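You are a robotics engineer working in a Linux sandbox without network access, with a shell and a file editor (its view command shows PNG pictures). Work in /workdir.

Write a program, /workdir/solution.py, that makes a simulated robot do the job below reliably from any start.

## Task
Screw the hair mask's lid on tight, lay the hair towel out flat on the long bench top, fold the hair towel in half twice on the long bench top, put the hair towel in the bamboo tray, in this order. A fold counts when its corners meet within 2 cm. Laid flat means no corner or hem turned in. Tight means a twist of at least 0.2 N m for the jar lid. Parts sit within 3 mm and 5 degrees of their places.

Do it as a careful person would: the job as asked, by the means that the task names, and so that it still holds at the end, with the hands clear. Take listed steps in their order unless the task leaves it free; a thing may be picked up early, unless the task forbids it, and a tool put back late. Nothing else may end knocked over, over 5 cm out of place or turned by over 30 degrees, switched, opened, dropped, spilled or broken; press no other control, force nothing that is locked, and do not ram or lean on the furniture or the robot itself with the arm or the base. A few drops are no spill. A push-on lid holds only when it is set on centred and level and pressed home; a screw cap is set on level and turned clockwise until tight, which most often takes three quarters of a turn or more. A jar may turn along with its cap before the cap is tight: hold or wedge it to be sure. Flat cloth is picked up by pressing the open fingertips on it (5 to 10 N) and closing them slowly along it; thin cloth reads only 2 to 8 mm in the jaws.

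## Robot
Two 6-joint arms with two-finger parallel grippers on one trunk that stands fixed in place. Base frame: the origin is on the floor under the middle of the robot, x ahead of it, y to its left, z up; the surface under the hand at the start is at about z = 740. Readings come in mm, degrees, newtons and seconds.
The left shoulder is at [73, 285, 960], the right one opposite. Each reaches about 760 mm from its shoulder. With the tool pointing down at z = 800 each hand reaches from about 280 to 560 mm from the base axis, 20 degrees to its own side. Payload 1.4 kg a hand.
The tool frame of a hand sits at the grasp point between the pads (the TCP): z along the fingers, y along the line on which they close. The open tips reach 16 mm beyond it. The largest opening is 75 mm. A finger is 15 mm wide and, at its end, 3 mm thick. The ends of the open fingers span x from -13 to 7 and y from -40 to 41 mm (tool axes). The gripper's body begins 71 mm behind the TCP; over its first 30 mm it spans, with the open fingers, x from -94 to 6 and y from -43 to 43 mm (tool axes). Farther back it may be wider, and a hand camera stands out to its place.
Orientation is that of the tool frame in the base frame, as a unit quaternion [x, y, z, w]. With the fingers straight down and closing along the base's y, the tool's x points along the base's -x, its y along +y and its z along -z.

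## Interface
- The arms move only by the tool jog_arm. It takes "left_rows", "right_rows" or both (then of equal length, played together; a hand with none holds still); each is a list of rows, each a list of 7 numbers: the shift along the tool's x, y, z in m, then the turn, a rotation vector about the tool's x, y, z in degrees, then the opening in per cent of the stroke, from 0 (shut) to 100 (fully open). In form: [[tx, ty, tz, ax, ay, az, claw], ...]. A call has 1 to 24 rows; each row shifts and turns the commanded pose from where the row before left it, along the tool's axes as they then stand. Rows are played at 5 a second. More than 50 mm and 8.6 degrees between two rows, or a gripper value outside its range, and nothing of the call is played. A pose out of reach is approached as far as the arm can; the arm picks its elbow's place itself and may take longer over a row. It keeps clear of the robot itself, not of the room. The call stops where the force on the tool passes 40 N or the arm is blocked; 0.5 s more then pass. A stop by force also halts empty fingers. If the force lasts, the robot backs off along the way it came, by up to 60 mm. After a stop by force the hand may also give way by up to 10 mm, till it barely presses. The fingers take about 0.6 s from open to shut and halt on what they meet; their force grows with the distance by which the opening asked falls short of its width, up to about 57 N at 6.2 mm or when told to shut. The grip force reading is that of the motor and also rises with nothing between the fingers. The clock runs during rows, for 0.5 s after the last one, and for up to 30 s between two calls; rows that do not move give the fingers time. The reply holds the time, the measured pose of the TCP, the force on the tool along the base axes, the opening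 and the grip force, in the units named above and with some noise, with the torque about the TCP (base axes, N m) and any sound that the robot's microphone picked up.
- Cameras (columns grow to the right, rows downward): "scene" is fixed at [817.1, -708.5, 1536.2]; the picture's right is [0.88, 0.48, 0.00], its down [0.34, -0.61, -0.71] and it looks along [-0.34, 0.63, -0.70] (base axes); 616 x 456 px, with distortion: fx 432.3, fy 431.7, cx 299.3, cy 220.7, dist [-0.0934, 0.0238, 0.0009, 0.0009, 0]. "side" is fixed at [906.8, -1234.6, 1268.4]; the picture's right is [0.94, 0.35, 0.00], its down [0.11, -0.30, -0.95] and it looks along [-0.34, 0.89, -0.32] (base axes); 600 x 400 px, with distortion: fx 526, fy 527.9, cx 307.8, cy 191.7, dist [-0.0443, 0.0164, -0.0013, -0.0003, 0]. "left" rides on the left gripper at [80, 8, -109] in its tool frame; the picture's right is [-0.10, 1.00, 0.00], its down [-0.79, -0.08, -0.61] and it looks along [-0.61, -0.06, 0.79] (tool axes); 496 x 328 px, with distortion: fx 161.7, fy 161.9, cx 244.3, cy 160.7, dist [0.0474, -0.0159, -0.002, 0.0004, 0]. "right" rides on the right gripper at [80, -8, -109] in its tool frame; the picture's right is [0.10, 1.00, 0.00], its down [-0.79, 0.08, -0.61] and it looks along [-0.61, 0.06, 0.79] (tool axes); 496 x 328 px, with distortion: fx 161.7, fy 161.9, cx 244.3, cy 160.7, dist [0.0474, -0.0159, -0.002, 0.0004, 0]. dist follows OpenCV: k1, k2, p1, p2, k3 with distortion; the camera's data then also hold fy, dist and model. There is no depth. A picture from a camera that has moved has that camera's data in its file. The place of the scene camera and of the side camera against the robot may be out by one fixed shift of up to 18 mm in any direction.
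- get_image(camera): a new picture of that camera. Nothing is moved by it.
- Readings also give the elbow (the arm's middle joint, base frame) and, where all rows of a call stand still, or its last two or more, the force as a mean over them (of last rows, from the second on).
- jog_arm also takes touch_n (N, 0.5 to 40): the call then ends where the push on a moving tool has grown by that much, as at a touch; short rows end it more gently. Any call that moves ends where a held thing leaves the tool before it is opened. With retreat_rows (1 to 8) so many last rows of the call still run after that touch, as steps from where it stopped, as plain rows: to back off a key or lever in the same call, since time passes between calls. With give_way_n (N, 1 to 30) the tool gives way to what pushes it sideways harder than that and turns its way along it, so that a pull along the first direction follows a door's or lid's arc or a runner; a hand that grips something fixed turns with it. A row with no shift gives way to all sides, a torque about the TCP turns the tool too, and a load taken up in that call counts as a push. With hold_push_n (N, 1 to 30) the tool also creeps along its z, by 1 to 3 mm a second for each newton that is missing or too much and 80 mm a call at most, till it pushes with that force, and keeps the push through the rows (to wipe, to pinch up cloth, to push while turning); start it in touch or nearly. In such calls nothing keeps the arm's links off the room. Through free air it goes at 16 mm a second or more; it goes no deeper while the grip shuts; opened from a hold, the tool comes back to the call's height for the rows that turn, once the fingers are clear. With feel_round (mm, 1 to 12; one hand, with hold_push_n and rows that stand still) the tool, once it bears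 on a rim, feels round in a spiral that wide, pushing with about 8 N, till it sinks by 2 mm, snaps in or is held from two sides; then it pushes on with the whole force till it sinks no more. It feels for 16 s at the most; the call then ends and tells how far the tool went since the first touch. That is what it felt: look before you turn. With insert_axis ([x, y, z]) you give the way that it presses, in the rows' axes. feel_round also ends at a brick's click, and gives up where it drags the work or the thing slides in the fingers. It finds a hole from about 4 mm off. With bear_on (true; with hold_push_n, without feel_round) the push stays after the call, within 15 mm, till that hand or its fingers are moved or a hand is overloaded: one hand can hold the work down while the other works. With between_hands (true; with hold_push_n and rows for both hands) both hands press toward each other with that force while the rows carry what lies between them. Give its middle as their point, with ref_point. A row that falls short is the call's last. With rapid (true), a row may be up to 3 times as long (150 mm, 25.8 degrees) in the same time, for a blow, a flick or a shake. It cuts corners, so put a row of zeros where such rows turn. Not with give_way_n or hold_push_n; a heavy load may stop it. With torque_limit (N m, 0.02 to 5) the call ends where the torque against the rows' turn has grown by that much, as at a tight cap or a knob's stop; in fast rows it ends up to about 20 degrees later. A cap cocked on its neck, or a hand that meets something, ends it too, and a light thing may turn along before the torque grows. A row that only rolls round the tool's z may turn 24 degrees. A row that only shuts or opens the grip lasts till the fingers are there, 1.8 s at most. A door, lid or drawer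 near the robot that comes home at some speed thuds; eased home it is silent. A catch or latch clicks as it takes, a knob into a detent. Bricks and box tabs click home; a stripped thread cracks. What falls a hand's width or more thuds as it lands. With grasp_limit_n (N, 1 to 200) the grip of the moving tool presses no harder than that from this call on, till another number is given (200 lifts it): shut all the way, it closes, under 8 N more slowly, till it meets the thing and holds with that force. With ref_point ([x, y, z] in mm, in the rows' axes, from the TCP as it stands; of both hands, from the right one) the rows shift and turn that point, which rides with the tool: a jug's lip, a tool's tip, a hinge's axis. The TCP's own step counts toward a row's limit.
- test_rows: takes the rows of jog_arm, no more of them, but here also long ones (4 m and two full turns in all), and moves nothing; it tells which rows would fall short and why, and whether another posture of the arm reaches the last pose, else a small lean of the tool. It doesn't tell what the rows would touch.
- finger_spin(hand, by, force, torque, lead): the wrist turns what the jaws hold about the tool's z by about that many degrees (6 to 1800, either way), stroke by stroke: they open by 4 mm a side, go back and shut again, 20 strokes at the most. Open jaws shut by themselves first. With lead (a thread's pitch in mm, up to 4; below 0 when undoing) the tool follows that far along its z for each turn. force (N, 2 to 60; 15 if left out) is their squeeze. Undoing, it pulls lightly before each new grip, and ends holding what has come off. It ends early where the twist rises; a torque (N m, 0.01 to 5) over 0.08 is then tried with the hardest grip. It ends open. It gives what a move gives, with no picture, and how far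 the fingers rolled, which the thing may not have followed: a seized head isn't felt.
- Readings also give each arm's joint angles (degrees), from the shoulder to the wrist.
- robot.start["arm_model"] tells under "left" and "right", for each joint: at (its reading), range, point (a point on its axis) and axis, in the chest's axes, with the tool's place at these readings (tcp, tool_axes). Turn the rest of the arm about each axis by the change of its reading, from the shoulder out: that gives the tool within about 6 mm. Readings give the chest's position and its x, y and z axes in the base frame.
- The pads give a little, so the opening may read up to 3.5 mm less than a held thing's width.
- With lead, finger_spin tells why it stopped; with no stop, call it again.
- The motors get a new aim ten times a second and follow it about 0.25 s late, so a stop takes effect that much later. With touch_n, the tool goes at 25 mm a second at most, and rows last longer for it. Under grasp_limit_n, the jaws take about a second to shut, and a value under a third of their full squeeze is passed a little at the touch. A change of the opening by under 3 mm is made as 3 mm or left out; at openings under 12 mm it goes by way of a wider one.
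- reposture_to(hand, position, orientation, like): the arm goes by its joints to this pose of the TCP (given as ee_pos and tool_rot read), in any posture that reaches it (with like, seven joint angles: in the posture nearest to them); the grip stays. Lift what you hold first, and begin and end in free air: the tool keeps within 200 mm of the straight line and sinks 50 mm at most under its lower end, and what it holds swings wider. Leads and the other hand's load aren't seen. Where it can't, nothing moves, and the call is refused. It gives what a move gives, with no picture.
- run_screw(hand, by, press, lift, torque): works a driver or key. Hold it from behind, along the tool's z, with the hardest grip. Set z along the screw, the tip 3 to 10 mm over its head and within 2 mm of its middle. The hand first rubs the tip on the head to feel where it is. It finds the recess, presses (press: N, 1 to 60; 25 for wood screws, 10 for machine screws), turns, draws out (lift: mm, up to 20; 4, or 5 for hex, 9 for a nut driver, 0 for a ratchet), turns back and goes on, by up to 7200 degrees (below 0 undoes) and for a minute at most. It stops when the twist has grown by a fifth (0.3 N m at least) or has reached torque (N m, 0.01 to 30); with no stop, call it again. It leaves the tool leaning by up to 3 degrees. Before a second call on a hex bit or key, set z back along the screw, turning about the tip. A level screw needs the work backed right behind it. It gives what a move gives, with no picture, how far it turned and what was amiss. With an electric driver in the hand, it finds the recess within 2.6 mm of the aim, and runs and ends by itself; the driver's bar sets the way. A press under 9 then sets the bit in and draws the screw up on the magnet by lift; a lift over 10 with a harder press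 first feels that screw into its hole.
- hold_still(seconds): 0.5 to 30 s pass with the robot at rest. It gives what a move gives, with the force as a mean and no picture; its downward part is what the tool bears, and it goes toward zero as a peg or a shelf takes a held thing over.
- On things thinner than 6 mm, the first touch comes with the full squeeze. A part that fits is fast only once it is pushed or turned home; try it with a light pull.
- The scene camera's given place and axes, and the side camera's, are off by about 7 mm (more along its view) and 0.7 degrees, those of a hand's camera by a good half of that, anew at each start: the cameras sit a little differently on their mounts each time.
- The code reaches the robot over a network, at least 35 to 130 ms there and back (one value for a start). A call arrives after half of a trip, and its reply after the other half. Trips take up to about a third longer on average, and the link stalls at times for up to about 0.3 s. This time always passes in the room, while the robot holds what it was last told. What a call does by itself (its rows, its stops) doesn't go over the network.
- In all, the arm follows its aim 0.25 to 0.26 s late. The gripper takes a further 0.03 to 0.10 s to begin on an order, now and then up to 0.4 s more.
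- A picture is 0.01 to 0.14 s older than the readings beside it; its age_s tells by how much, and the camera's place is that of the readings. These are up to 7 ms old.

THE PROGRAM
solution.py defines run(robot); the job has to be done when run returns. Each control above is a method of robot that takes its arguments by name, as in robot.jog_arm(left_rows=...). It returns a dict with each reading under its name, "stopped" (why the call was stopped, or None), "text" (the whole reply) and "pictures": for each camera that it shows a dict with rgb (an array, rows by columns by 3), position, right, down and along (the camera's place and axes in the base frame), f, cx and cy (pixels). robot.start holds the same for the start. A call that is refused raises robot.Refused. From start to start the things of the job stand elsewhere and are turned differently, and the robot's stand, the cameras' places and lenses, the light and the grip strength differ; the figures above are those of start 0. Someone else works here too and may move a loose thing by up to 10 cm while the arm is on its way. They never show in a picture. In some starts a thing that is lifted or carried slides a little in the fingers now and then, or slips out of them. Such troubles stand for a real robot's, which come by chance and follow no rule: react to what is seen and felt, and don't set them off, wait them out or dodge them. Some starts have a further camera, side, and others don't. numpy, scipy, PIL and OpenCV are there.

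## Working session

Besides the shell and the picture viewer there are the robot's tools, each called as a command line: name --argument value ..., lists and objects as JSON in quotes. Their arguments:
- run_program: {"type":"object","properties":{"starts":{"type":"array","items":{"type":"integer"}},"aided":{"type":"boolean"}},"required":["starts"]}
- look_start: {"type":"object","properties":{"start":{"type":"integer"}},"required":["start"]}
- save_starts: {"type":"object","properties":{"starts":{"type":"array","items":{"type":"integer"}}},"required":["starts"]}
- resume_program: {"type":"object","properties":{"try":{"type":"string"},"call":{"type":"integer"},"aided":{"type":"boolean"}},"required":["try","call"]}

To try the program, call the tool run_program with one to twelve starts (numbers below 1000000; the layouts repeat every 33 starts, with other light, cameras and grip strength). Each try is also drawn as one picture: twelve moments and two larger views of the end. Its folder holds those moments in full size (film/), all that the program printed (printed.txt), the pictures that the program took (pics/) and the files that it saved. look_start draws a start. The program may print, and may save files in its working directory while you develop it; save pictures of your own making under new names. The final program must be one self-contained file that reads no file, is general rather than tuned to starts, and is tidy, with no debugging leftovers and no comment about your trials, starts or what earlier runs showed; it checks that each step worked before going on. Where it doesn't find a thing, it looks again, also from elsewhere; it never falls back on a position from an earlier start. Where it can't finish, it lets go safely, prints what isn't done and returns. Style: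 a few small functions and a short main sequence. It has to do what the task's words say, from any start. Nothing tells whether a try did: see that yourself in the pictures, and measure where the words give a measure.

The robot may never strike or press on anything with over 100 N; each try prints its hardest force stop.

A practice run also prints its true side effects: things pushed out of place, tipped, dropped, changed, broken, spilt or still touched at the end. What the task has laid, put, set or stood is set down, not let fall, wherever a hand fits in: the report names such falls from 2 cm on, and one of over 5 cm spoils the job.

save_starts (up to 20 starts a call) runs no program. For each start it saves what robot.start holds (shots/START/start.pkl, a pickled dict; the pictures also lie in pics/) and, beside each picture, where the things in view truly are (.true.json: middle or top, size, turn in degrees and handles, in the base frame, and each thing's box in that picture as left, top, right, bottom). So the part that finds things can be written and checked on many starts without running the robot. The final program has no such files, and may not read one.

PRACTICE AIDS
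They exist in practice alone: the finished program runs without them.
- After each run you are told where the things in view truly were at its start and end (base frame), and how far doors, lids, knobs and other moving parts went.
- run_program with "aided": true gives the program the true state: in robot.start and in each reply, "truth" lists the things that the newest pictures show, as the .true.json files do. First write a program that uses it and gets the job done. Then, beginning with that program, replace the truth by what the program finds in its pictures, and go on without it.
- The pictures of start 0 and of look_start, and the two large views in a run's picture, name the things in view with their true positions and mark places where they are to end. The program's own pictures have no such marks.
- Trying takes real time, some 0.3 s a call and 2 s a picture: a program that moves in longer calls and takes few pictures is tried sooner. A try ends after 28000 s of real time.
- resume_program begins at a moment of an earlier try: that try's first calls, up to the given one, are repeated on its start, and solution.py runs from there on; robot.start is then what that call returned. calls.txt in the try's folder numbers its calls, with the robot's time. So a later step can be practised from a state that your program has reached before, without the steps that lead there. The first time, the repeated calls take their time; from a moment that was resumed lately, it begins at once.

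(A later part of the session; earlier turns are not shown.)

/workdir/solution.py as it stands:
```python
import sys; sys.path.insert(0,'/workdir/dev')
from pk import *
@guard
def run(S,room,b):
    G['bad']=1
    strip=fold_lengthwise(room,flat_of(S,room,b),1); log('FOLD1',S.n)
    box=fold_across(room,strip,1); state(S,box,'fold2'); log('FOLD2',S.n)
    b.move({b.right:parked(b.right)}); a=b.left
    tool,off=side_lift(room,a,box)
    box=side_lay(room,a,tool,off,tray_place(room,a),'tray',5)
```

```bash
cd /workdir; for r in $(ls runs | sed -n '45,104p'); do echo "== $r: $(grep -v '^import\|^from\|^@guard\|^def run\|^$' runs/$r/solution.py | tr '\n' ';' | tr -s ' ' | cut -c1-230)"; done
```

```text
== 016_start26: SURVEY=[(300,310,215,0,0),(430,330,200,3,0),(400,430,170,0,75),(430,170,170,0,-75),(600,160,130,45,0),(400,160,220,6,20),(560,330,300,60,-40)]; S=Spy(robot); b=Body(S); out=[]; for x,y,h,pitch,roll in SURVEY:; b.move({a:(P(x,y*a.s
== 016_start6: SURVEY=[(300,310,215,0,0),(430,330,200,3,0),(400,430,170,0,75),(430,170,170,0,-75),(600,160,130,45,0),(400,160,220,6,20),(560,330,300,60,-40)]; S=Spy(robot); b=Body(S); out=[]; for x,y,h,pitch,roll in SURVEY:; b.move({a:(P(x,y*a.s
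== 016_start7: SURVEY=[(300,310,215,0,0),(430,330,200,3,0),(400,430,170,0,75),(430,170,170,0,-75),(600,160,130,45,0),(400,160,220,6,20),(560,330,300,60,-40)]; S=Spy(robot); b=Body(S); out=[]; for x,y,h,pitch,roll in SURVEY:; b.move({a:(P(x,y*a.s
== 017_start10: def job(S):; room=Room(S); b=room.body; L,R=b.arms; room.survey(); log('survey',S.t,R.offset,L.offset,room.places[JAR],room.places[LID]); b.move({L:L.pose(at([330,250],200),30),R:R.pose(at([400,-300],170))}); h=pick_up(room,R,JAR)
== 017_start20: def job(S):; room=Room(S); b=room.body; L,R=b.arms; room.survey(); log('survey',S.t,R.offset,L.offset,room.places[JAR],room.places[LID]); b.move({L:L.pose(at([330,250],200),30),R:R.pose(at([400,-300],170))}); h=pick_up(room,R,JAR)
== 017_start6: def job(S):; room=Room(S); b=room.body; L,R=b.arms; room.survey(); log('survey',S.t,R.offset,L.offset,room.places[JAR],room.places[LID]); b.move({L:L.pose(at([330,250],200),30),R:R.pose(at([400,-300],170))}); h=pick_up(room,R,JAR)
== 017_start7: def job(S):; room=Room(S); b=room.body; L,R=b.arms; room.survey(); log('survey',S.t,R.offset,L.offset,room.places[JAR],room.places[LID]); b.move({L:L.pose(at([330,250],200),30),R:R.pose(at([400,-300],170))}); h=pick_up(room,R,JAR)
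== 018_start10: def job(S):; room=Room(S); b=room.body; L,R=b.arms; room.survey(); log('survey',S.t,R.offset,L.offset,room.places[JAR],room.places[LID]); b.move({L:L.pose(at([330,250],200),30),R:R.pose(at([400,-300],170))}); h=pick_up(room,R,JAR)
== 018_start20: def job(S):; room=Room(S); b=room.body; L,R=b.arms; room.survey(); log('survey',S.t,R.offset,L.offset,room.places[JAR],room.places[LID]); b.move({L:L.pose(at([330,250],200),30),R:R.pose(at([400,-300],170))}); h=pick_up(room,R,JAR)
== 018_start6: def job(S):; room=Room(S); b=room.body; L,R=b.arms; room.survey(); log('survey',S.t,R.offset,L.offset,room.places[JAR],room.places[LID]); b.move({L:L.pose(at([330,250],200),30),R:R.pose(at([400,-300],170))}); h=pick_up(room,R,JAR)
== 018_start7: def job(S):; room=Room(S); b=room.body; L,R=b.arms; room.survey(); log('survey',S.t,R.offset,L.offset,room.places[JAR],room.places[LID]); b.move({L:L.pose(at([330,250],200),30),R:R.pose(at([400,-300],170))}); h=pick_up(room,R,JAR)
== 019_start0: def job(S):; room=Room(S); b=room.body; L,R=b.arms; room.survey(); log('survey',S.t,R.offset,L.offset,room.places[JAR],room.places[LID]); close_jar(room); LJ('end',R); log('time',S.t); S=Spy(robot); G['S']=S; try: job(S); except E
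== 019_start10: def job(S):; room=Room(S); b=room.body; L,R=b.arms; room.survey(); log('survey',S.t,R.offset,L.offset,room.places[JAR],room.places[LID]); close_jar(room); LJ('end',R); log('time',S.t); S=Spy(robot); G['S']=S; try: job(S); except E
== 019_start13: def job(S):; room=Room(S); b=room.body; L,R=b.arms; room.survey(); log('survey',S.t,R.offset,L.offset,room.places[JAR],room.places[LID]); close_jar(room); LJ('end',R); log('time',S.t); S=Spy(robot); G['S']=S; try: job(S); except E
== 019_start22: def job(S):; room=Room(S); b=room.body; L,R=b.arms; room.survey(); log('survey',S.t,R.offset,L.offset,room.places[JAR],room.places[LID]); close_jar(room); LJ('end',R); log('time',S.t); S=Spy(robot); G['S']=S; try: job(S); except E
== 019_start28: def job(S):; room=Room(S); b=room.body; L,R=b.arms; room.survey(); log('survey',S.t,R.offset,L.offset,room.places[JAR],room.places[LID]); close_jar(room); LJ('end',R); log('time',S.t); S=Spy(robot); G['S']=S; try: job(S); except E
== 019_start9: def job(S):; room=Room(S); b=room.body; L,R=b.arms; room.survey(); log('survey',S.t,R.offset,L.offset,room.places[JAR],room.places[LID]); close_jar(room); LJ('end',R); log('time',S.t); S=Spy(robot); G['S']=S; try: job(S); except E
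== 020_start10: def job(S):; room=Room(S); b=room.body; L,R=b.arms; room.survey(); log('survey',S.t,R.offset,L.offset,room.places[JAR],room.places[LID]); close_jar(room); LJ('end',R); log('time',S.t); S=Spy(robot); G['S']=S; try: job(S); except E
== 020_start22: def job(S):; room=Room(S); b=room.body; L,R=b.arms; room.survey(); log('survey',S.t,R.offset,L.offset,room.places[JAR],room.places[LID]); close_jar(room); LJ('end',R); log('time',S.t); S=Spy(robot); G['S']=S; try: job(S); except E
== 020_start28: def job(S):; room=Room(S); b=room.body; L,R=b.arms; room.survey(); log('survey',S.t,R.offset,L.offset,room.places[JAR],room.places[LID]); close_jar(room); LJ('end',R); log('time',S.t); S=Spy(robot); G['S']=S; try: job(S); except E
== 020_start9: def job(S):; room=Room(S); b=room.body; L,R=b.arms; room.survey(); log('survey',S.t,R.offset,L.offset,room.places[JAR],room.places[LID]); close_jar(room); LJ('end',R); log('time',S.t); S=Spy(robot); G['S']=S; try: job(S); except E
== 021_start0:  b=Body(robot); R=b.right; b.move({b.left:parked(b.left),R:R.pose(at([400,-200],200))}); out=[]; def test(poses):; p,T=R.read_pose; rows=[]; for tip,tool in poses:; q=tip-tool@TIP; rows.append([*map(float,T.T@(q-p)/1000),*map(floa
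== 022_start10: def job(S):; room=Room(S); b=room.body; L,R=b.arms; room.survey(); log('survey',S.t,R.offset,L.offset,room.places[JAR],room.places[LID]); close_jar(room); LJ('end',R); log('time',S.t); S=Spy(robot); G['S']=S; try: job(S); except E
== 022_start22: def job(S):; room=Room(S); b=room.body; L,R=b.arms; room.survey(); log('survey',S.t,R.offset,L.offset,room.places[JAR],room.places[LID]); close_jar(room); LJ('end',R); log('time',S.t); S=Spy(robot); G['S']=S; try: job(S); except E
== 022_start24: def job(S):; room=Room(S); b=room.body; L,R=b.arms; room.survey(); log('survey',S.t,R.offset,L.offset,room.places[JAR],room.places[LID]); close_jar(room); LJ('end',R); log('time',S.t); S=Spy(robot); G['S']=S; try: job(S); except E
== 022_start28: def job(S):; room=Room(S); b=room.body; L,R=b.arms; room.survey(); log('survey',S.t,R.offset,L.offset,room.places[JAR],room.places[LID]); close_jar(room); LJ('end',R); log('time',S.t); S=Spy(robot); G['S']=S; try: job(S); except E
== 023_start1:  L,R=b.arms; S.tw('start'); log(room.board.centre,room.tray.centre); b.move({a:parked(a) for a in b.arms}); pic(S,'scene'); C=S.C(); i,j=ends(S)[:2]; u=unit(flat(C[i]-C[j])); v=P(u[1],-u[0],0); cy=(C[i]+C[j])[1]/2; T={a:a.pose(at(
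== 024_start1:  L,R=b.arms; S.tw('start'); sites=[((585,-30),(585,-235),55,7,8),((500,50),(500,-170),37,7,8),((540,-20),(540,-250),75,7,8),((575,70),(575,-130),37,12,8),((480,-20),(490,-240),25,7,8),((530,60),(530,-150),55,4,8),((560,20),(560,-1
== 025_start13:  cx,cy=AREA[startno()]; flatten(S,room,b,cx,cy); relay(S,b,cx,cy);
== 025_start15:  cx,cy=AREA[startno()]; flatten(S,room,b,cx,cy); relay(S,b,cx,cy);
== 025_start5:  cx,cy=AREA[startno()]; flatten(S,room,b,cx,cy); relay(S,b,cx,cy);
== 025_start7:  cx,cy=AREA[startno()]; flatten(S,room,b,cx,cy); relay(S,b,cx,cy);
== 026_start13:  room.places[JAR]=P(250,-560,740); site=find_site(room); log('site',site.centre,site.yaw); open_out(room,site); pic(S,'left','right'); b.move({a:parked(a) for a in b.arms}); pic(S,'scene');
== 026_start14:  room.places[JAR]=P(250,-560,740); site=find_site(room); log('site',site.centre,site.yaw); open_out(room,site); pic(S,'left','right'); b.move({a:parked(a) for a in b.arms}); pic(S,'scene');
== 026_start15:  room.places[JAR]=P(250,-560,740); site=find_site(room); log('site',site.centre,site.yaw); open_out(room,site); pic(S,'left','right'); b.move({a:parked(a) for a in b.arms}); pic(S,'scene');
== 026_start5:  room.places[JAR]=P(250,-560,740); site=find_site(room); log('site',site.centre,site.yaw); open_out(room,site); pic(S,'left','right'); b.move({a:parked(a) for a in b.arms}); pic(S,'scene');
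== 027_start1:  room.places[JAR]=P(250,-560,740); site=find_site(room); log('site',site.centre,site.yaw); hold_diagonal(room,site); lay_flaps(room,site); log('FLAPS',S.n); pic(S,'left','right','scene'); release(b,{a:np.zeros(3) for a in b.arms},
== 027_start13:  room.places[JAR]=P(250,-560,740); site=find_site(room); log('site',site.centre,site.yaw); hold_diagonal(room,site); lay_flaps(room,site); log('FLAPS',S.n); pic(S,'left','right','scene'); release(b,{a:np.zeros(3) for a in b.arms},
== 027_start14:  room.places[JAR]=P(250,-560,740); site=find_site(room); log('site',site.centre,site.yaw); hold_diagonal(room,site); lay_flaps(room,site); log('FLAPS',S.n); pic(S,'left','right','scene'); release(b,{a:np.zeros(3) for a in b.arms},
== 027_start15:  room.places[JAR]=P(250,-560,740); site=find_site(room); log('site',site.centre,site.yaw); hold_diagonal(room,site); lay_flaps(room,site); log('FLAPS',S.n); pic(S,'left','right','scene'); release(b,{a:np.zeros(3) for a in b.arms},
== 027_start5:  room.places[JAR]=P(250,-560,740); site=find_site(room); log('site',site.centre,site.yaw); hold_diagonal(room,site); lay_flaps(room,site); log('FLAPS',S.n); pic(S,'left','right','scene'); release(b,{a:np.zeros(3) for a in b.arms},
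== 027_start7:  room.places[JAR]=P(250,-560,740); site=find_site(room); log('site',site.centre,site.yaw); hold_diagonal(room,site); lay_flaps(room,site); log('FLAPS',S.n); pic(S,'left','right','scene'); release(b,{a:np.zeros(3) for a in b.arms},
== 028_start13:  room.places[JAR]=P(250,-560,740); site=find_site(room); log('site',site.centre,site.yaw); hold_diagonal(room,site); lay_flaps(b,site); take_top_flap(room,site); half=stretch(b,site,160,(-130,300,10)); S.tw('edge'); lay_edge(b,sit
== 028_start14:  room.places[JAR]=P(250,-560,740); site=find_site(room); log('site',site.centre,site.yaw); hold_diagonal(room,site); lay_flaps(b,site); take_top_flap(room,site); half=stretch(b,site,160,(-130,300,10)); S.tw('edge'); lay_edge(b,sit
== 028_start15:  room.places[JAR]=P(250,-560,740); site=find_site(room); log('site',site.centre,site.yaw); hold_diagonal(room,site); lay_flaps(b,site); take_top_flap(room,site); half=stretch(b,site,160,(-130,300,10)); S.tw('edge'); lay_edge(b,sit
== 028_start5:  room.places[JAR]=P(250,-560,740); site=find_site(room); log('site',site.centre,site.yaw); hold_diagonal(room,site); lay_flaps(b,site); take_top_flap(room,site); half=stretch(b,site,160,(-130,300,10)); S.tw('edge'); lay_edge(b,sit
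== 029_start13:  room.places[JAR]=P(250,-560,740); site=find_site(room); log('site',site.centre,site.yaw); hold_diagonal(room,site); lay_flaps(b,site); sh=spread(room,site); log('FLAT',S.n,sh is not None); if sh:; fold_long(room,sh.box); log('FOL
== 029_start16:  room.places[JAR]=P(250,-560,740); site=find_site(room); log('site',site.centre,site.yaw); hold_diagonal(room,site); lay_flaps(b,site); sh=spread(room,site); log('FLAT',S.n,sh is not None); if sh:; fold_long(room,sh.box); log('FOL
== 029_start23:  room.places[JAR]=P(250,-560,740); site=find_site(room); log('site',site.centre,site.yaw); hold_diagonal(room,site); lay_flaps(b,site); sh=spread(room,site); log('FLAT',S.n,sh is not None); if sh:; fold_long(room,sh.box); log('FOL
== 029_start24:  room.places[JAR]=P(250,-560,740); site=find_site(room); log('site',site.centre,site.yaw); hold_diagonal(room,site); lay_flaps(b,site); sh=spread(room,site); log('FLAT',S.n,sh is not None); if sh:; fold_long(room,sh.box); log('FOL
== 029_start28:  room.places[JAR]=P(250,-560,740); site=find_site(room); log('site',site.centre,site.yaw); hold_diagonal(room,site); lay_flaps(b,site); sh=spread(room,site); log('FLAT',S.n,sh is not None); if sh:; fold_long(room,sh.box); log('FOL
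== 030_start13: V={30:dict(h=26,tilt=0,over=0),31:dict(h=26,tilt=42,over=0),32:dict(h=38,tilt=42,over=5)}; v=V[runno()]; log(v); box=cbox(S,15); near, far = (Shape(box.point([side * WIDTH / 2, 0]), box.yaw) for side in (-1, 1)); goals = hem_ends(
== 031_start13:  box=cbox(S,15); pl=side_places(room,box,30); pinch(b,{a:(pl[a],box.yaw,inward(a,box)) for a in b.arms},JAWS); half=norm(flat(b.left.goal()[0]-b.right.goal()[0]))/2; b.move(both(b,box,half,(35,60,5),(80,185,5)),smooth=True,speed=1
== 032_start13:  G['b']=b; box=tsheet(S); yaw=box.yaw-90; loc(S,box,'start'); b.move(way(b,box,198,yaw,(0,120))); pic(S,'left','right'); pinch(b,{a:(box.point([0,198*a.sign]),yaw,np.zeros(3)) for a in b.arms},JAWS); pic(S,'left','right'); loc(S,b
== 033_start13:  G['b']=b; box=tsheet(S); yaw=box.yaw-90; loc(S,box,'start'); b.move(way(b,box,204,yaw,(0,120))); pinch(b,{a:(box.point([6,204*a.sign]),yaw,np.zeros(3)) for a in b.arms},38); loc(S,box,'pinched'); b.move(way(b,box,206,yaw,(0,50),(
== 034_start13:  G['b']=b; box=tsheet(S); yaw=box.yaw-90; loc(S,box,'start'); b.move(way(b,box,204,yaw,(0,120))); pinch(b,{a:(box.point([6,204*a.sign]),yaw,np.zeros(3)) for a in b.arms},38); loc(S,box,'pinched'); b.move(way(b,box,206,yaw,(0,50),(
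== 035_start13:  G['b']=b; box=tsheet(S); yaw=box.yaw-90; loc(S,box,'start'); for a in b.arms: a.grip=40; b.move({a:(at(box.point([0,200*a.sign]),60),level_jaws(a,box.point([0,200*a.sign]),yaw)) for a in b.arms}); E={a:end_corners(room,a,box) for
== 036_start13:  G['b']=b; box=tsheet(S); yaw=box.yaw-90; loc(S,box,'start'); for a in b.arms: a.grip=40; b.move({a:(at(box.point([0,200*a.sign]),42),level_jaws(a,box.point([0,200*a.sign]),yaw)) for a in b.arms}); E={a:end_corners(room,a,box) for
== 037_start13:  G['b']=b; box=tsheet(S); yaw=box.yaw-90; loc(S,box,'start'); for a in b.arms: a.grip=40; b.move({a:(at(box.point([0,200*a.sign]),42),level_jaws(a,box.point([0,200*a.sign]),yaw)) for a in b.arms}); E={a:end_corners(room,a,box) for
== 038_start13:  G['b']=b; box=tsheet(S); loc(S,box,'start'); for a in b.arms: a.grip=40; b.move(way(b,box,204,(0,42)),spin=60); E={a:end_corners(room,a,box) for a in b.arms}; pinch(b,{a:(box.point([E[a][0]+2,(E[a][1]-12)*a.sign]),box.yaw-90*a.si
```

```bash
cd /workdir; grep -v sway runs/107_start13/log.txt | tail -32 | cut -c1-200; sed -n 1,400p dev/tw.py | grep -n "def state" -A12 | cut -c1-250; grep -n "def LOC" -A8 dev/*.py | cut -c1-250 | head -20
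```

```text
    behind [33] (81,205,12) (78,208,3) (55,-226,3) (61,-213,12) top 24.0 tips [-13. 198.  26.  40.] [ -22. -200.   31.   40.]
    comb [34] (81,205,12) (78,208,3) (55,-226,3) (61,-213,12) top 24.0 tips [ 51. 200.  23.  40.] [  42. -199.   32.   40.]
    combed [35] (81,205,12) (78,208,3) (55,-226,3) (61,-213,12) top 24.0 tips [ 84. 202.  66.  40.] [  80. -200.   79.   40.]
  strip end left -61 75 hem 201 width 136
  strip end right -66 68 hem -225 width 134
    the first fold [38] (83,204,12) (80,207,3) (57,-226,3) (63,-213,12) top 24.0 tips [  6. 183. 145.  40.] [  -0. -187.  152.   40.]
    PAIRS 01 4 23 14 | 03 418 12 434 | all 434 open 0.52
FOLD1 38
  end right -67 70 hem -215
    touch [44] (74,218,12) (70,220,3) (54,-213,3) (59,-200,12) top 24.0 tips [  17. -195.   10.   74.]
    down [45] (74,218,12) (70,220,3) (53,-213,3) (59,-200,12) top 24.0 tips [  15. -194.    7.   74.]
    straddled [50] (75,208,12) (72,210,3) (36,-201,3) (47,-195,22) top 33.0 tips [  14. -171.    8.    8.]
  plan right tilt 21 drag 0 inside 55
  dest -60 78 hem 216
    up [52] (74,207,12) (71,210,3) (35,10,140) (53,25,153) top 159.0 tips [ 17.  40. 134.   7.]
  dest -60 82 hem 216
    up [54] (74,207,12) (71,210,3) (39,74,105) (58,90,117) top 120.0 tips [ 20. 103.  97.   7.]
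    over [59] (73,218,12) (69,220,3) (46,141,38) (67,159,49) top 54.0 tips [ 28. 170.  31.   7.]
CHECK after the second fold [150.1 235.8] dent 14 at [-4.2 17.9] 0.4
    after the second fold [63] (57,115,10) (53,117,3) (53,116,20) (51,122,14) top 40.0 tips
    PAIRS 01 4 23 7 | 03 10 12 1 | all 10 open 0.27
## fold2 along [-1. -3.  5. -2.] lat [-0.  3. -3. -0.] z [ 3. 10. 14. 20.] | pairs 10 all 10
FOLD2 63
  end left -94 155 hem -85 tilt 0
  end left -95 152 hem -85 tilt 0
    down [71] (62,96,10) (58,98,3) (58,97,20) (55,103,14) top 41.0 tips [-60.  -0.   4.  75.]
    straddled [76] (54,98,10) (50,100,3) (50,98,20) (47,105,14) top 52.0 tips [-37.   1.   7.  14.]
    up [78] (11,55,55) (6,37,36) (35,64,71) (23,65,61) top 205.0 tips [ 21.  -1. 163.  13.]
    over [86] (58,56,8) (33,21,7) (65,67,30) (60,72,15) top 67.0 tips [-29.  -0.  23.  11.]
    on the bench [91] (58,57,8) (34,22,7) (65,70,29) (60,74,15) top 48.0 tips
## tray along [-35.   1.  18.  15.] lat [-19.   4.   5.  10.] z [ 7.  8. 15. 29.] | pairs 57 all 58
  box [146.8 223.1] [ -6.4 -20. ]
dev/jp.py:18:def LOC(box,tag):
dev/jp.py-19-    S=G['S']; L=np.c_[(S.C()-box.centre)@box.axes,S.C()[:,2]-740]
dev/jp.py-20-    log('   ',tag,'[%d]'%S.n,' '.join('(%d,%d,%d)'%tuple(c.round()) for c in L),'top',S.truth['hair towel']['top_z']-740,'tips',*[np.r_[(a.tip-box.centre)@box.axes,a.tip[2]-740,a.gap].round() for a in G['b'].arms if a.tip[2]<940 or a.gri
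dev/jp.py-21-def PAIRS(box):
dev/jp.py-22-    C=G['S'].C()[:,:2]; D=norm(C[:,None]-C[None]); log('    PAIRS 01 %.0f 23 %.0f | 03 %.0f 12 %.0f | all %.0f'%(D[0,1],D[2,3],D[0,3],D[1,2],D.max()),'open',G['S'].truth['hair towel']['lies_open'])
dev/jp.py-23-def PIC(a): G['S'].get_image(camera=a.name)
dev/jp.py-24-def TRAYERR(t):
dev/jp.py-25-    T=G['S'].truth.get('bamboo tray')
dev/jp.py-26-    return None if t is None or T is None else np.r_[(t.centre-T['centre'])[:2],wrap(t.yaw-T['yaw'],90)]
```

```bash
cd /workdir; for n in $(seq 53 104); do r=$(ls -d runs/$(printf %03d $n)_* | head -1); echo "== $n: $(grep -v '^import\|^from\|^@guard\|^def run\|^$' $r/solution.py | tr '\n' ';' | tr -s ' ' | cut -c1-150)"; done | cut -c1-170; grep -n "def state" -A6 dev/*.py | cut -c1-250
```

```text
== 53: V={53:dict(GRIP_DEPTH=52.,FLAP=33.,PICK_LEAN=20,LAY_LEAN=20)};def advance(room,strip,side):; b=room.body; out=side*strip.axes[:,1]; arm=room.nearest(s
== 54: V={54:dict(GRIP_DEPTH=52.,FLAP=33.,PICK_LEAN=30,LAY_LEAN=50,RISE=[(368,45,-20),(320,110,10),(270,190,60),(235,245,75),(190,200,70),(140,140,60)])}; G[
== 55: V={55:dict(GRIP_DEPTH=52.,FLAP=33.,PICK_LEAN=12,LAY_LEAN=0,RISE=[(368,45,-10),(320,95,0),(190,150,0),(140,135,0)]),;56:dict(GRIP_DEPTH=52.,FLAP=33.,PI
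== 56: V={55:dict(GRIP_DEPTH=52.,FLAP=33.,PICK_LEAN=12,LAY_LEAN=0,RISE=[(368,45,-10),(320,95,0),(190,150,0),(140,135,0)]),;56:dict(GRIP_DEPTH=52.,FLAP=33.,PI
== 57: V={57:dict(GRIP_DEPTH=52.,FLAP=33.,PICK_LEAN=12,LAY_LEAN=0,RISE=[(368,45,-10),(320,95,0),(190,150,0),(140,135,0)]),;58:dict(GRIP_DEPTH=52.,FLAP=33.,PI
== 58: V={57:dict(GRIP_DEPTH=52.,FLAP=33.,PICK_LEAN=12,LAY_LEAN=0,RISE=[(368,45,-10),(320,95,0),(190,150,0),(140,135,0)]),;58:dict(GRIP_DEPTH=52.,FLAP=33.,PI
== 59:  G['b']=b; room.places={JAR:np.array([250,-560,740.])}; room.slack=30; pic(S,'right'); C=S.C(); box=Shape(C[0]-62*heading(15)-115*heading(105),15,(131
== 60: V={60:75,61:30,62:-15}; G['b']=b; room.places={JAR:np.array([250,-560,740.])}; room.slack=30; pic(S,'right'); C=S.C(); box=Shape(C[0]-62*heading(15)-1
== 61: V={60:75,61:30,62:-15}; G['b']=b; room.places={JAR:np.array([250,-560,740.])}; room.slack=30; pic(S,'right'); C=S.C(); box=Shape(C[0]-62*heading(15)-1
== 62: V={60:75,61:30,62:-15}; G['b']=b; room.places={JAR:np.array([250,-560,740.])}; room.slack=30; pic(S,'right'); C=S.C(); box=Shape(C[0]-62*heading(15)-1
== 63:  S=dv.Spy(robot); jp.G['S']=S; init=dv.Room.__init__; def made(room,r): init(room,r); jp.G['b']=room.body; dv.Room.__init__=made; try: dv.run(S); exce
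== 64:  G['b']=b; room.places={CLOSED:np.array([250,-560,740.])}; room.slack=30; pic(S,'right'); C=S.C(); box=Shape(C[0]-62*heading(15)-115*heading(105),15,(
== 65:  G['b']=b; room.places={CLOSED:np.array([250,-560,740.])}; room.slack=30; pic(S,'right'); C=S.C(); box=Shape(C[0]-62*heading(15)-115*heading(105),15,(
== 66:  G['b']=b; room.places={CLOSED:np.array([250,-560,740.])}; room.slack=30; pic(S,'right'); C=S.C(); box=Shape(C[0]-62*heading(15)-115*heading(105),15,(
== 67:  G['b']=b; room.places={CLOSED:np.array([250,-560,740.])}; room.slack=30; pic(S,'right'); C=S.C(); box=Shape(C[0]-62*heading(15)-115*heading(105),15,(
== 68:  G['b']=b; room.places={CLOSED:np.array([250,-560,740.])}; room.slack=30; pic(S,'right'); C=S.C(); box=Shape(C[0]-62*heading(15)-115*heading(105),15,(
== 69:  G['b']=b; room.places={CLOSED:np.array([250,-560,740.])}; room.slack=30; pic(S,'right'); C=S.C(); box=Shape(C[0]-62*heading(15)-115*heading(105),15,(
== 70:  G['b']=b; room.places={CLOSED:np.array([250,-560,740.])}; room.slack=30; pic(S,'right'); C=S.C(); box=Shape(C[0]-62*heading(15)-115*heading(105),15,(
== 71:  G['b']=b; room.places={CLOSED:np.array([250,-560,740.])}; room.slack=30; pic(S,'right'); C=S.C(); box=Shape(C[0]-62*heading(15)-115*heading(105),15,(
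== 72:  G['b']=b; room.places={CLOSED:np.array([250,-560,740.])}; room.slack=30; pic(S,'right'); C=S.C(); box=Shape(C[0]-62*heading(15)-115*heading(105),15,(
== 73: 
== 74:  G['b']=b; a=b.right; a.grip=50; b.move({b.left:parked(b.left)}); for p,h in (((456,-80),200),((600,-380),150),((620,-100),130)):; b.move({a:a.pose(at
== 75:  S=Spy(robot); r=S.start; def show(tag,r): log(tag,r.get('time_s'),*[(np.array(r[n+'_joint angles']),np.array(r[n+'_ee_pos'])) for n in('left','right'
== 76: OLD=dv.LAYING; MID=(-124,235),(-124,187),(-69,160),(-4,95),(26,55),(36,45),(68,34),(88,34),(88,110);VAR={0:(68,OLD),1:(52,MID),2:(68,MID),3:(38,OLD)};
== 77: OLD=dv.LAYING; MID=(-124,235),(-124,187),(-69,160),(-4,95),(26,55),(36,45),(68,34),(88,34),(88,110);VAR={0:(68,OLD),1:(52,MID),2:(68,MID),3:(38,OLD)};
== 78:  S=dv.Spy(robot); jp.G['S']=S; init=dv.Room.__init__; def made(room,r): init(room,r); jp.G['b']=room.body; dv.Room.__init__=made; try: dv.run(S); exce
== 79: 
== 80:  G['b']=b; room.places={CLOSED:np.array([250,-560,740.])}; room.slack=30; pic(S,'left'); strip=check_strip(room,strip_box(S)); box=fold_across(room,st
== 81:  a,box=packet(S,room,b); for i in range(2):; box=even(room,a,box,1,pull=10); state(S,box,'even %d'%i);
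== 82:  a,box=packet(S,room,b); for i in range(2):; box=even(room,a,box,1,pull=10); state(S,box,'even %d'%i);
== 83:  a,box=packet(S,room,b); for i in range(2):; box=hang(room,a,box,95); state(S,box,'even %d'%i); tray(S,room,box);
== 84:  box=midfold(S,room,strip_of(S,room,b)); state(S,box,'midfold');
== 85:  box=midfold(S,room,strip_of(S,room,b)); state(S,box,'midfold');
== 86:  a,box=packet(S,room,b); dv.FEED=40; for i in range(2):; box=hang(room,a,box,88); state(S,box,'even %d'%i);
== 87: def cam_pose(a,target,off,yaw,tilts=range(0,60,3)):; """camera at target+off"""; for t in tilts:; tool=leaning(yaw,t); tip=target+off-tool@(np.array([
== 88:  a,box=packet(S,room,b); for i in range(2):; box=shear(room,a,box,80,30,tag='lean+30 #%d'%i);
== 89:  strip=strip_of(S,room,b); slide(room,b.left,strip,1,14); strip=check_strip(room,strip); box=fold_across(room,strip,1); state(S,box,'fold2');
== 90:  a,box=packet(S,room,b); for i in range(2):; box=even2(room,a,box,85,-25,tag='back-25 #%d'%i);
== 91:  strip=strip_of(S,room,b); fold2(room,strip,lean0=30,lean1=50);
== 92:  a,box=packet(S,room,b); shots(room,a,box,'start'); for i in range(5):; box=hang(room,a,box,88); state(S,box,'even %d'%i); log(' box',box.centre,box.s
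== 93:  a,box=packet(S,room,b); shots(room,a,box,'start'); nudge(room,a,box,22,tag='22'); shots(room,a,box,'nudge 22'); nudge(room,a,box,34,tag='34'); shots(
== 94:  strip=strip_of(S,room,b); fold2(room,strip,lean0=30,lean1=45,gd=24,flap=38);
== 95:  strip=strip_of(S,room,b); shift_top(room,strip); strip=check_strip(room,strip);
== 96:  strip=strip_of(S,room,b); shift_top(room,strip,by=18,jaws=44,inx=20,iny=36,lift=55,back=6); strip=check_strip(room,strip);
== 97:  midfold2(S,room,strip_of(S,room,b));
== 98:  G['b']=b; room.places={CLOSED:np.array([250,-560,740.])}; room.slack=30; pic(S,'left'); strip=fold_lengthwise(room,tsheet(S),1); log('FOLD1',S.n); bo
== 99:  box=flat_of(S,room,b); askew=-40; dv.INSET=24; strip=strip_place(room,box); box=draw_nearer(room,box,askew); b.move({a:over(a,(box.point([0,a.sign*(L
== 100:  box=flat_of(S,room,b); askew=0; dv.INSET=13; b.move({a:over(a,(box.point([0,a.sign*(LENGTH/2-13)]),jaws_lengthwise(a,box,askew)[1],0),40) for a in b.
== 101:  box=flat_of(S,room,b); strip=fold_over(room,box); log('FOLD1',S.n);
== 102:  strip=fold_lengthwise(room,flat_of(S,room,b),1); log('FOLD1',S.n); box=fold_across(room,strip,1); state(S,box,'fold2');
== 103:  strip=fold_lengthwise(room,flat_of(S,room,b),1); log('FOLD1',S.n); box=fold2p(room,strip,1);
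== 104:  dv.STAGGER=6; strip=fold_lengthwise(room,flat_of(S,room,b),1); log('FOLD1',S.n); for d in 56,56,48:; griptest(room,strip,b.right,-1,14,d); griptest(r
dev/jp.py:28:def state(S,box,tag):
dev/jp.py-29-    """corner offsets (lateral, along, z) against their mean, in layer order"""
dev/jp.py-30-    C=S.C(); C=C[np.argsort(C[:,2])]; L=(C-C.mean(0))@box.axes; C=S.C(); D=norm(C[:,None,:2]-C[None,:,:2])
dev/jp.py-31-    log('##',tag,'along',L[:,1].round(),'lat',L[:,0].round(),'z',np.sort(C[:,2]-740).round(),'| pairs %.0f all %.0f'%(max(D[0,1],D[2,3],D[0,3],D[1,2]),D.max()))
dev/jp.py-32-dv.state=statels: cannot access 'runs/073_*': No such file or directory
grep: /solution.py: No such file or directory
ls: cannot access 'runs/079_*': No such file or directory
grep: /solution.py: No such file or directory
```

```bash
cd /workdir; for n in 059 060 061 062 064 065 066 067 068 069 070 071 072; do r=$(ls -d runs/${n}_* | head -1); echo "== $n: $(tail -n +5 $r/solution.py | grep -v "room.places\|^@guard\|^def run" | tr '\n' ';' | tr -s ' ' | cut -c60-420)"; grep -v sway $r/log.txt | tail -2 | cut -c1-140; done
```

```text
== 059: *heading(105),15,(131,218)); a=b.right; a.grip=75; b.move({b.left:parked(b.left),a:view(a,box.centre,200)}); box=outline(room,[room.look('right')],box)[0]; log(box.centre,box.yaw,box.size); LOC(box,'start'); PAIRS(box); # look at the far side from the fold end; for x,y,h,yaw,t in ((70,-130,40,105,25),(130,-60,40,135,20),(130,30,40,125,25)):; try:; p=at(box.po
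       off [30] (52,99,3) (58,93,5) (59,108,10) (67,83,22) top 34.0 tips [37. 62. 71.  0.]
    PAIRS 01 9 23 26 | 03 21 12 15 | all 26 open 0.27
== 060: *heading(105),15,(131,218)); a=b.left; a.grip=75; dv.GRIP_DEPTH=52.; L=V[runno()]; b.move({b.right:parked(b.right),a:view(a,box.centre,200)}); box=outline(room,[room.look('left')],box)[0]; box=Shape(box.centre,box.yaw,(131,218)); log(L,box.centre,box.yaw,box.size); LOC(box,'start'); PAIRS(box); tilt,inside=straddle(room,a,box,1,0,62,10,30); log(tilt,inside); 
    end [33] (54,85,3) (61,109,5) (62,122,7) (65,118,33) top 35.0 tips [-28.  41. 199.  70.]
    PAIRS 01 25 23 6 | 03 34 12 13 | all 38 open 0.26
== 061: *heading(105),15,(131,218)); a=b.left; a.grip=75; dv.GRIP_DEPTH=52.; L=V[runno()]; b.move({b.right:parked(b.right),a:view(a,box.centre,200)}); box=outline(room,[room.look('left')],box)[0]; box=Shape(box.centre,box.yaw,(131,218)); log(L,box.centre,box.yaw,box.size); LOC(box,'start'); PAIRS(box); tilt,inside=straddle(room,a,box,1,0,62,10,30); log(tilt,inside); 
    end [32] (58,122,3) (64,122,7) (64,133,5) (66,122,25) top 33.0 tips [-27.  42. 199.  70.]
    PAIRS 01 6 23 11 | 03 8 12 11 | all 13 open 0.27
== 062: *heading(105),15,(131,218)); a=b.left; a.grip=75; dv.GRIP_DEPTH=52.; L=V[runno()]; b.move({b.right:parked(b.right),a:view(a,box.centre,200)}); box=outline(room,[room.look('left')],box)[0]; box=Shape(box.centre,box.yaw,(131,218)); log(L,box.centre,box.yaw,box.size); LOC(box,'start'); PAIRS(box); tilt,inside=straddle(room,a,box,1,0,62,10,30); log(tilt,inside); 
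0 49.15180209675522
ERROR File "solution.py", line 15, in run File "solution.py", line 14, in route File "/workdir/dev/src/f_fold.py", line 170, in tipped_pose 
== 064: *heading(105),15,(131,218)); a=b.left; a.grip=75; dv.GRIP_DEPTH=62.; V=runno(); b.move({b.right:parked(b.right),a:view(a,box.centre,200)}); for rep in range(2):; box=outline(room,[room.look('left')],box)[0]; log('seen',box.centre,box.yaw,box.size); sz=box.size; box=Shape(box.centre,box.yaw,(131,sz[1])); LOC(box,'start'); PAIRS(box); out=-box.axes[:,1]; if V==
    PAIRS 01 9 23 25 | 03 19 12 15 | all 25 open 0.27
ERROR File "solution.py", line 13, in run File "/workdir/dev/src/f_fold.py", line 191, in straddle File "/workdir/dev/src/f_fold.py", line 1
== 065: *heading(105),15,(131,218)); a=b.left; a.grip=75; dv.GRIP_DEPTH=62.; V=runno(); b.move({b.right:parked(b.right),a:view(a,box.centre,200)}); for rep in range(2):; box=outline(room,[room.look('left')],box)[0]; log('seen',box.centre,box.yaw,box.size); sz=box.size; box=Shape(box.centre,box.yaw,(131,sz[1])); LOC(box,'start'); PAIRS(box); out=-box.axes[:,1]; if V==
    held [17] (62,105,3) (69,100,5) (69,114,9) (74,87,24) top 44.0 tips [  4. -77.  14.   9.]
ERROR File "solution.py", line 19, in route route(*stops): return {a:[tipped_pose(a,at(start+y*out,h),box,tilt,l) for y,h,l in stops]} File 
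== 066: *heading(105),15,(131,218)); V=runno(); a=b.right; a.grip=75; dv.GRIP_DEPTH=62.; b.move({b.other(a):parked(b.other(a)),a:view(a,box.centre,200)}); for rep in range(2):; box=outline(room,[room.look(a.name)],box)[0]; log('seen',box.centre,box.yaw,box.size); sz=box.size; box=Shape(box.centre,box.yaw,(131,sz[1])); LOC(box,'start'); PAIRS(box); out=-box.axes[:,1];
    end [57] (74,14,3) (83,79,3) (72,90,8) (77,74,17) top 45.0 tips [-27. -13. 194.  60.]
    PAIRS 01 65 23 18 | 03 59 12 16 | all 76 open 0.24
== 067: *heading(105),15,(131,218)); V=runno(); a=b.right; a.grip=75; dv.GRIP_DEPTH=62.; b.move({b.other(a):parked(b.other(a)),a:view(a,box.centre,200)}); for rep in range(2):; box=outline(room,[room.look(a.name)],box)[0]; log('seen',box.centre,box.yaw,box.size); sz=box.size; box=Shape(box.centre,box.yaw,(131,sz[1])); LOC(box,'start'); PAIRS(box); out=-box.axes[:,1];
    end [51] (75,6,3) (74,58,3) (64,65,9) (72,56,16) top 53.0 tips
    PAIRS 01 53 23 12 | 03 50 12 12 | all 60 open 0.23
== 068: *heading(105),15,(131,218)); V=runno(); a=b.right; a.grip=75; b.move({b.other(a):parked(b.other(a)),a:view(a,box.centre,200)}); for rep in range(2):; box=outline(room,[room.look(a.name)],box)[0]; log('seen',box.centre,box.yaw,box.size); sz=box.size; box=Shape(box.centre,box.yaw,(131,sz[1])); LOC(box,'start'); PAIRS(box); yaw=box.yaw+(90 if V==68 else 0); pinc
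    end [51] (20,83,3) (49,88,3) (52,106,13) (57,84,21) top 49.0 tips
    PAIRS 01 30 23 23 | 03 37 12 18 | all 40 open 0.22
== 069: *heading(105),15,(131,218)); V=runno(); a=b.right; a.grip=75; b.move({b.other(a):parked(b.other(a)),a:view(a,box.centre,200)}); for rep in range(2):; box=outline(room,[room.look(a.name)],box)[0]; log('seen',box.centre,box.yaw,box.size); sz=box.size; box=Shape(box.centre,box.yaw,(131,sz[1])); LOC(box,'start'); PAIRS(box); yaw=box.yaw+(90 if V==68 else 0); pinc
    end [51] (-43,63,3) (52,0,4) (53,40,3) (55,40,13) top 71.0 tips
    PAIRS 01 113 23 2 | 03 101 12 39 | all 113 open 0.18
== 070: *heading(105),15,(131,218)); V=runno(); side=-1 if V==72 else 1; a=b.right if side<0 else b.left; a.grip=75; dv.GRIP_DEPTH=52. if side>0 else 70.; b.move({b.other(a):parked(b.other(a)),a:view(a,box.centre,200)}); home=None; for rep in range(4):; box=outline(room,[room.look(a.name)],box)[0]; sz=box.size; box=Shape(box.centre,box.yaw,(131,sz[1])); state(S,box,'
    straddled [70] (72,84,4) (72,86,13) (71,88,20) (70,90,51) top 53.0 tips [35. 71.  8. 14.]
ERROR File "solution.py", line 17, in route def route(o,*stops): return {a:[tipped_pose(a,at(o+y*out,h),box,tilt,L) for y,h in stops]} File 
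== 071: *heading(105),15,(131,218)); V=runno(); side=-1 if V==72 else 1; a=b.right if side<0 else b.left; a.grip=75; dv.GRIP_DEPTH=52. if side>0 else 70.; b.move({b.other(a):parked(b.other(a)),a:view(a,box.centre,200)}); home=None; for rep in range(4):; box=outline(room,[room.look(a.name)],box)[0]; sz=box.size; box=Shape(box.centre,box.yaw,(131,sz[1])); state(S,box,'
    straddled [76] (62,74,8) (72,74,14) (74,79,20) (71,85,53) top 53.0 tips [33. 65. 10. 12.]
ERROR File "solution.py", line 17, in route def route(o,*stops): return {a:[tipped_pose(a,at(o+y*out,h),box,tilt,L) for y,h in stops]} File 
== 072: *heading(105),15,(131,218)); V=runno(); side=-1 if V==72 else 1; a=b.right if side<0 else b.left; a.grip=75; dv.GRIP_DEPTH=52. if side>0 else 70.; b.move({b.other(a):parked(b.other(a)),a:view(a,box.centre,200)}); home=None; for rep in range(4):; box=outline(room,[room.look(a.name)],box)[0]; sz=box.size; box=Shape(box.centre,box.yaw,(131,sz[1])); state(S,box,'
    over [73] (95,51,3) (89,86,3) (70,105,7) (73,83,23) top 51.0 tips [  7. -84.  17.   8.]
## V72 rep 3 along [-26.   6.  21.  -0.] lat [ 17.   7. -15.  -9.] z [ 3.  3.  7. 23.] | pairs 37 all 58
```

```bash
cd /workdir; for n in 066 072; do r=$(ls -d runs/${n}_* | head -1); echo "== $n"; tail -n +8 $r/solution.py | cut -c1-260; grep -v sway $r/log.txt | head -24 | cut -c1-140; done
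```

```text
== 066
    b.move({b.other(a):parked(b.other(a)),a:view(a,box.centre,200)})
    for rep in range(2):
        box=outline(room,[room.look(a.name)],box)[0]; log('seen',box.centre,box.yaw,box.size); sz=box.size; box=Shape(box.centre,box.yaw,(131,sz[1])); LOC(box,'start'); PAIRS(box)
        out=-box.axes[:,1]
        if V==66:
            tilt,inside=straddle(room,a,box,-1,0,42,10,20); L=-20
        else:
            tilt=least_tilt(a,box.point([0,-sz[1]/2+40]),box.yaw); L=0
            pinch(b,{a:(box.point([0,-sz[1]/2+40]),box.yaw,np.zeros(3))},60)
        pic(S,a.name); LOC(box,'held')
        start=a.goal()[0]
        def route(*stops): return {a:[tipped_pose(a,at(start+y*out,h),box,tilt,l) for y,h,l in stops]}
        carry(b,route((-2,30,L),(-16,120,L),(-36,245,L),(-120,245,L),(-190,245,L))); pic(S,a.name,'scene'); LOC(box,'up')
        carry(b,route((-190,200,L),(-135,172,L)),100); pic(S,a.name); LOC(box,'touched')
        carry(b,route((-60,100,L),(-15,36,L),(0,20,L)),100); pic(S,a.name); LOC(box,'over')
        b.move(route((20*(V==66),20,L)),opening=60,rows=8); b.move(route((20*(V==66),110,L)),speed=120)
        b.move({a:view(a,box.centre,200)})
    log(outline(room,[room.look(a.name)],box)[0].size); LOC(box,'end'); PAIRS(box)
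seen [475.4 -39.4 740. ] 9.761774063110352 [149.9 237.6]
    start [7] (50,98,3) (57,93,5) (58,108,9) (63,84,24) top 35.0 tips
    PAIRS 01 9 23 25 | 03 19 12 15 | all 25 open 0.27
  end right -72 83 hem -117
    touch [12] (50,98,3) (57,93,5) (58,108,9) (63,84,24) top 35.0 tips [  22. -105.   12.   60.]
    down [13] (50,98,3) (57,93,5) (58,107,9) (64,84,24) top 36.0 tips [  21. -105.    7.   60.]
    straddled [18] (52,92,3) (59,87,5) (60,102,10) (65,76,24) top 44.0 tips [ 21. -85.  15.   9.]
    held [19] (52,92,3) (59,87,5) (60,102,10) (65,76,24) top 44.0 tips [ 21. -85.  15.   9.]
    up [23] (101,52,65) (101,59,73) (106,71,72) (113,79,115) top 282.0 tips [ 17. 106. 246.   8.]
    touched [25] (99,65,3) (98,67,8) (99,77,14) (93,59,25) top 201.0 tips [ 17.  52. 170.   8.]
    over [27] (99,79,3) (98,82,8) (95,92,15) (95,70,25) top 55.0 tips [ 21. -80.  27.   8.]
seen [492.8 -27.4 740. ] -2.3613739013671875 [147.1 241. ]
    start [31] (64,85,3) (62,88,8) (56,97,14) (61,76,25) top 43.0 tips
    PAIRS 01 4 23 21 | 03 9 12 10 | all 21 open 0.26
  end right -70 82 hem -120
    touch [37] (64,85,3) (62,88,8) (56,97,14) (61,76,25) top 43.0 tips [  16. -109.   11.   60.]
    down [38] (64,85,3) (62,88,8) (56,97,14) (61,76,25) top 44.0 tips [  15. -110.    6.   60.]
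   STOP 41 stopped in row 4 (right hand): the held thing left the tool; the commanded pose 
    straddled [44] (63,84,3) (61,86,8) (55,95,15) (62,72,25) top 44.0 tips [ 18. -88.  11.   9.]
    held [45] (63,84,3) (61,86,8) (55,95,15) (62,72,25) top 44.0 tips [ 18. -88.  11.   9.]
    up [49] (91,32,48) (94,45,51) (111,78,53) (118,81,94) top 262.0 tips [ 16. 105. 221.   8.]
    touched [51] (72,13,3) (98,66,3) (96,81,8) (96,68,18) top 195.0 tips [ 18.  50. 160.   8.]
    over [53] (74,14,3) (83,79,3) (73,91,9) (77,74,16) top 48.0 tips [ 19. -83.  16.   8.]
[150.8 238. ]
== 072
    b.move({b.other(a):parked(b.other(a)),a:view(a,box.centre,200)})
    home=None
    for rep in range(4):
        box=outline(room,[room.look(a.name)],box)[0]; sz=box.size; box=Shape(box.centre,box.yaw,(131,sz[1])); state(S,box,'V%d rep %d'%(V,rep))
        if rep==3: break
        out=side*box.axes[:,1]
        tilt,inside=straddle(room,a,box,side,0,62 if side>0 else 42,10,30 if side>0 else 20); L=side*(30 if side>0 else 20)
        start=a.goal()[0]
        if home is None: home=start-(25 if side>0 else -10)*box.axes[:,0]*1
        def route(o,*stops): return {a:[tipped_pose(a,at(o+y*out,h),box,tilt,L) for y,h in stops]}
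        if side>0:
            carry(b,{a:route(start,(-2,30),(-16,120),(-36,235))[a]+route(home,(-120,235),(-180,235))[a]}); LOC(box,'up')
        if V==70:
            carry(b,route(home,(-180,187),(-125,160),(-60,95),(-35,60)),100); pic(S,a.name); LOC(box,'over')
            b.move(route(home,(15,40)),opening=40,rows=12); pic(S,a.name); LOC(box,'mid')
            b.move(route(home,(45,40)),opening=70,rows=4); b.move(route(home,(45,110)),speed=120)
        if V==71:
            carry(b,route(home,(-180,187),(-125,160),(-55,95),(-15,36),(0,20)),100)
            b.move(route(home,(27,20)),opening=70,rows=8); b.move(route(home,(27,80)),speed=120); pic(S,a.name); state(S,box,'   released')
            def iron(gap,h): return {a:tipped_pose(a,at(home+(-30+gap/2)*out+12*box.axes[:,0],h),box,tilt,0)}
            b.move(iron(8,60),opening=8); b.move(iron(8,14),speed=60); b.press([a],4)
            b.move(iron(75,12),opening=75,push=4,rows=10); b.move(iron(75,80))
        if V==72:
            carry(b,{a:route(start,(-2,30),(-16,120),(-36,245))[a]+route(home,(-120,245),(-245,235))[a]}); LOC(box,'up')
            carry(b,route(home,(-235,212),(-135,178)),100); pic(S,a.name); LOC(box,'touched')
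            carry(b,route(home,(-70,115),(-15,36),(0,20)),100); pic(S,a.name); LOC(box,'over')
            b.move(route(home,(20,20)),opening=60,rows=8); b.move(route(home,(20,110)),speed=120)
        b.move({a:view(a,box.centre,200)})
## V72 rep 0 along [  2.  -3.  12. -12.] lat [-7.  0.  1.  6.] z [ 3.  5.  9. 24.] | pairs 25 all 25
  end right -72 83 hem -118
    touch [12] (50,99,3) (57,93,5) (58,108,9) (63,84,24) top 35.0 tips [  14. -105.   12.   60.]
    down [13] (50,99,3) (57,93,5) (58,107,9) (64,84,24) top 36.0 tips [  13. -105.    7.   60.]
   STOP 16 stopped in row 4 (right hand): the held thing left the tool; the commanded pose 
    straddled [19] (51,94,3) (58,89,5) (58,103,9) (64,79,24) top 43.0 tips [ 14. -85.  14.   9.]
    up [21] (97,87,47) (100,94,56) (122,123,58) (125,128,99) top 265.0 tips [ 21. 163. 224.   8.]
    touched [23] (112,83,3) (112,89,6) (111,104,11) (108,82,25) top 203.0 tips [ 23.  52. 169.   8.]
    over [25] (102,87,3) (99,93,7) (93,104,15) (97,76,24) top 49.0 tips [ 23. -80.  21.   8.]
## V72 rep 1 along [ -3.   3.  14. -13.] lat [ 5.  1. -7.  1.] z [ 3.  7. 15. 24.] | pairs 28 all 28
  end right -73 76 hem -117
    touch [37] (63,90,3) (59,96,7) (51,107,15) (58,80,24) top 43.0 tips [   5. -106.    9.   60.]
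    down [38] (63,90,3) (59,96,7) (51,106,15) (58,80,24) top 44.0 tips [   4. -108.    6.   60.]
   STOP 41 stopped in row 4 (right hand): the held thing left the tool; the commanded pose 
    straddled [44] (63,86,3) (60,92,7) (51,102,15) (59,75,24) top 43.0 tips [  5. -87.  12.   9.]
    up [46] (68,66,48) (69,79,53) (90,99,59) (95,107,93) top 264.0 tips [  7. 158. 220.   8.]
    touched [48] (101,66,3) (104,83,3) (102,91,7) (99,70,24) top 201.0 tips [ 10.  46. 167.   8.]
    over [50] (91,77,3) (86,94,4) (81,98,13) (85,74,23) top 46.0 tips [ 12. -86.  19.   8.]
## V72 rep 2 along [ -9.   8.  12. -11.] lat [ 6. -1. -6.  0.] z [ 3.  4. 13. 23.] | pairs 24 all 24
  end right -70 79 hem -120
    touch [60] (65,83,3) (58,99,4) (53,104,13) (59,80,23) top 43.0 tips [   7. -108.    7.   60.]
    down [61] (65,83,3) (58,99,4) (53,104,13) (59,80,23) top 43.0 tips [   7. -108.    6.   60.]
   STOP 65 stopped in row 4 (right hand): the held thing left the tool; the commanded pose 
    straddled [67] (65,80,3) (57,96,4) (52,100,13) (59,75,24) top 45.0 tips [ 12. -87.  12.   8.]
```

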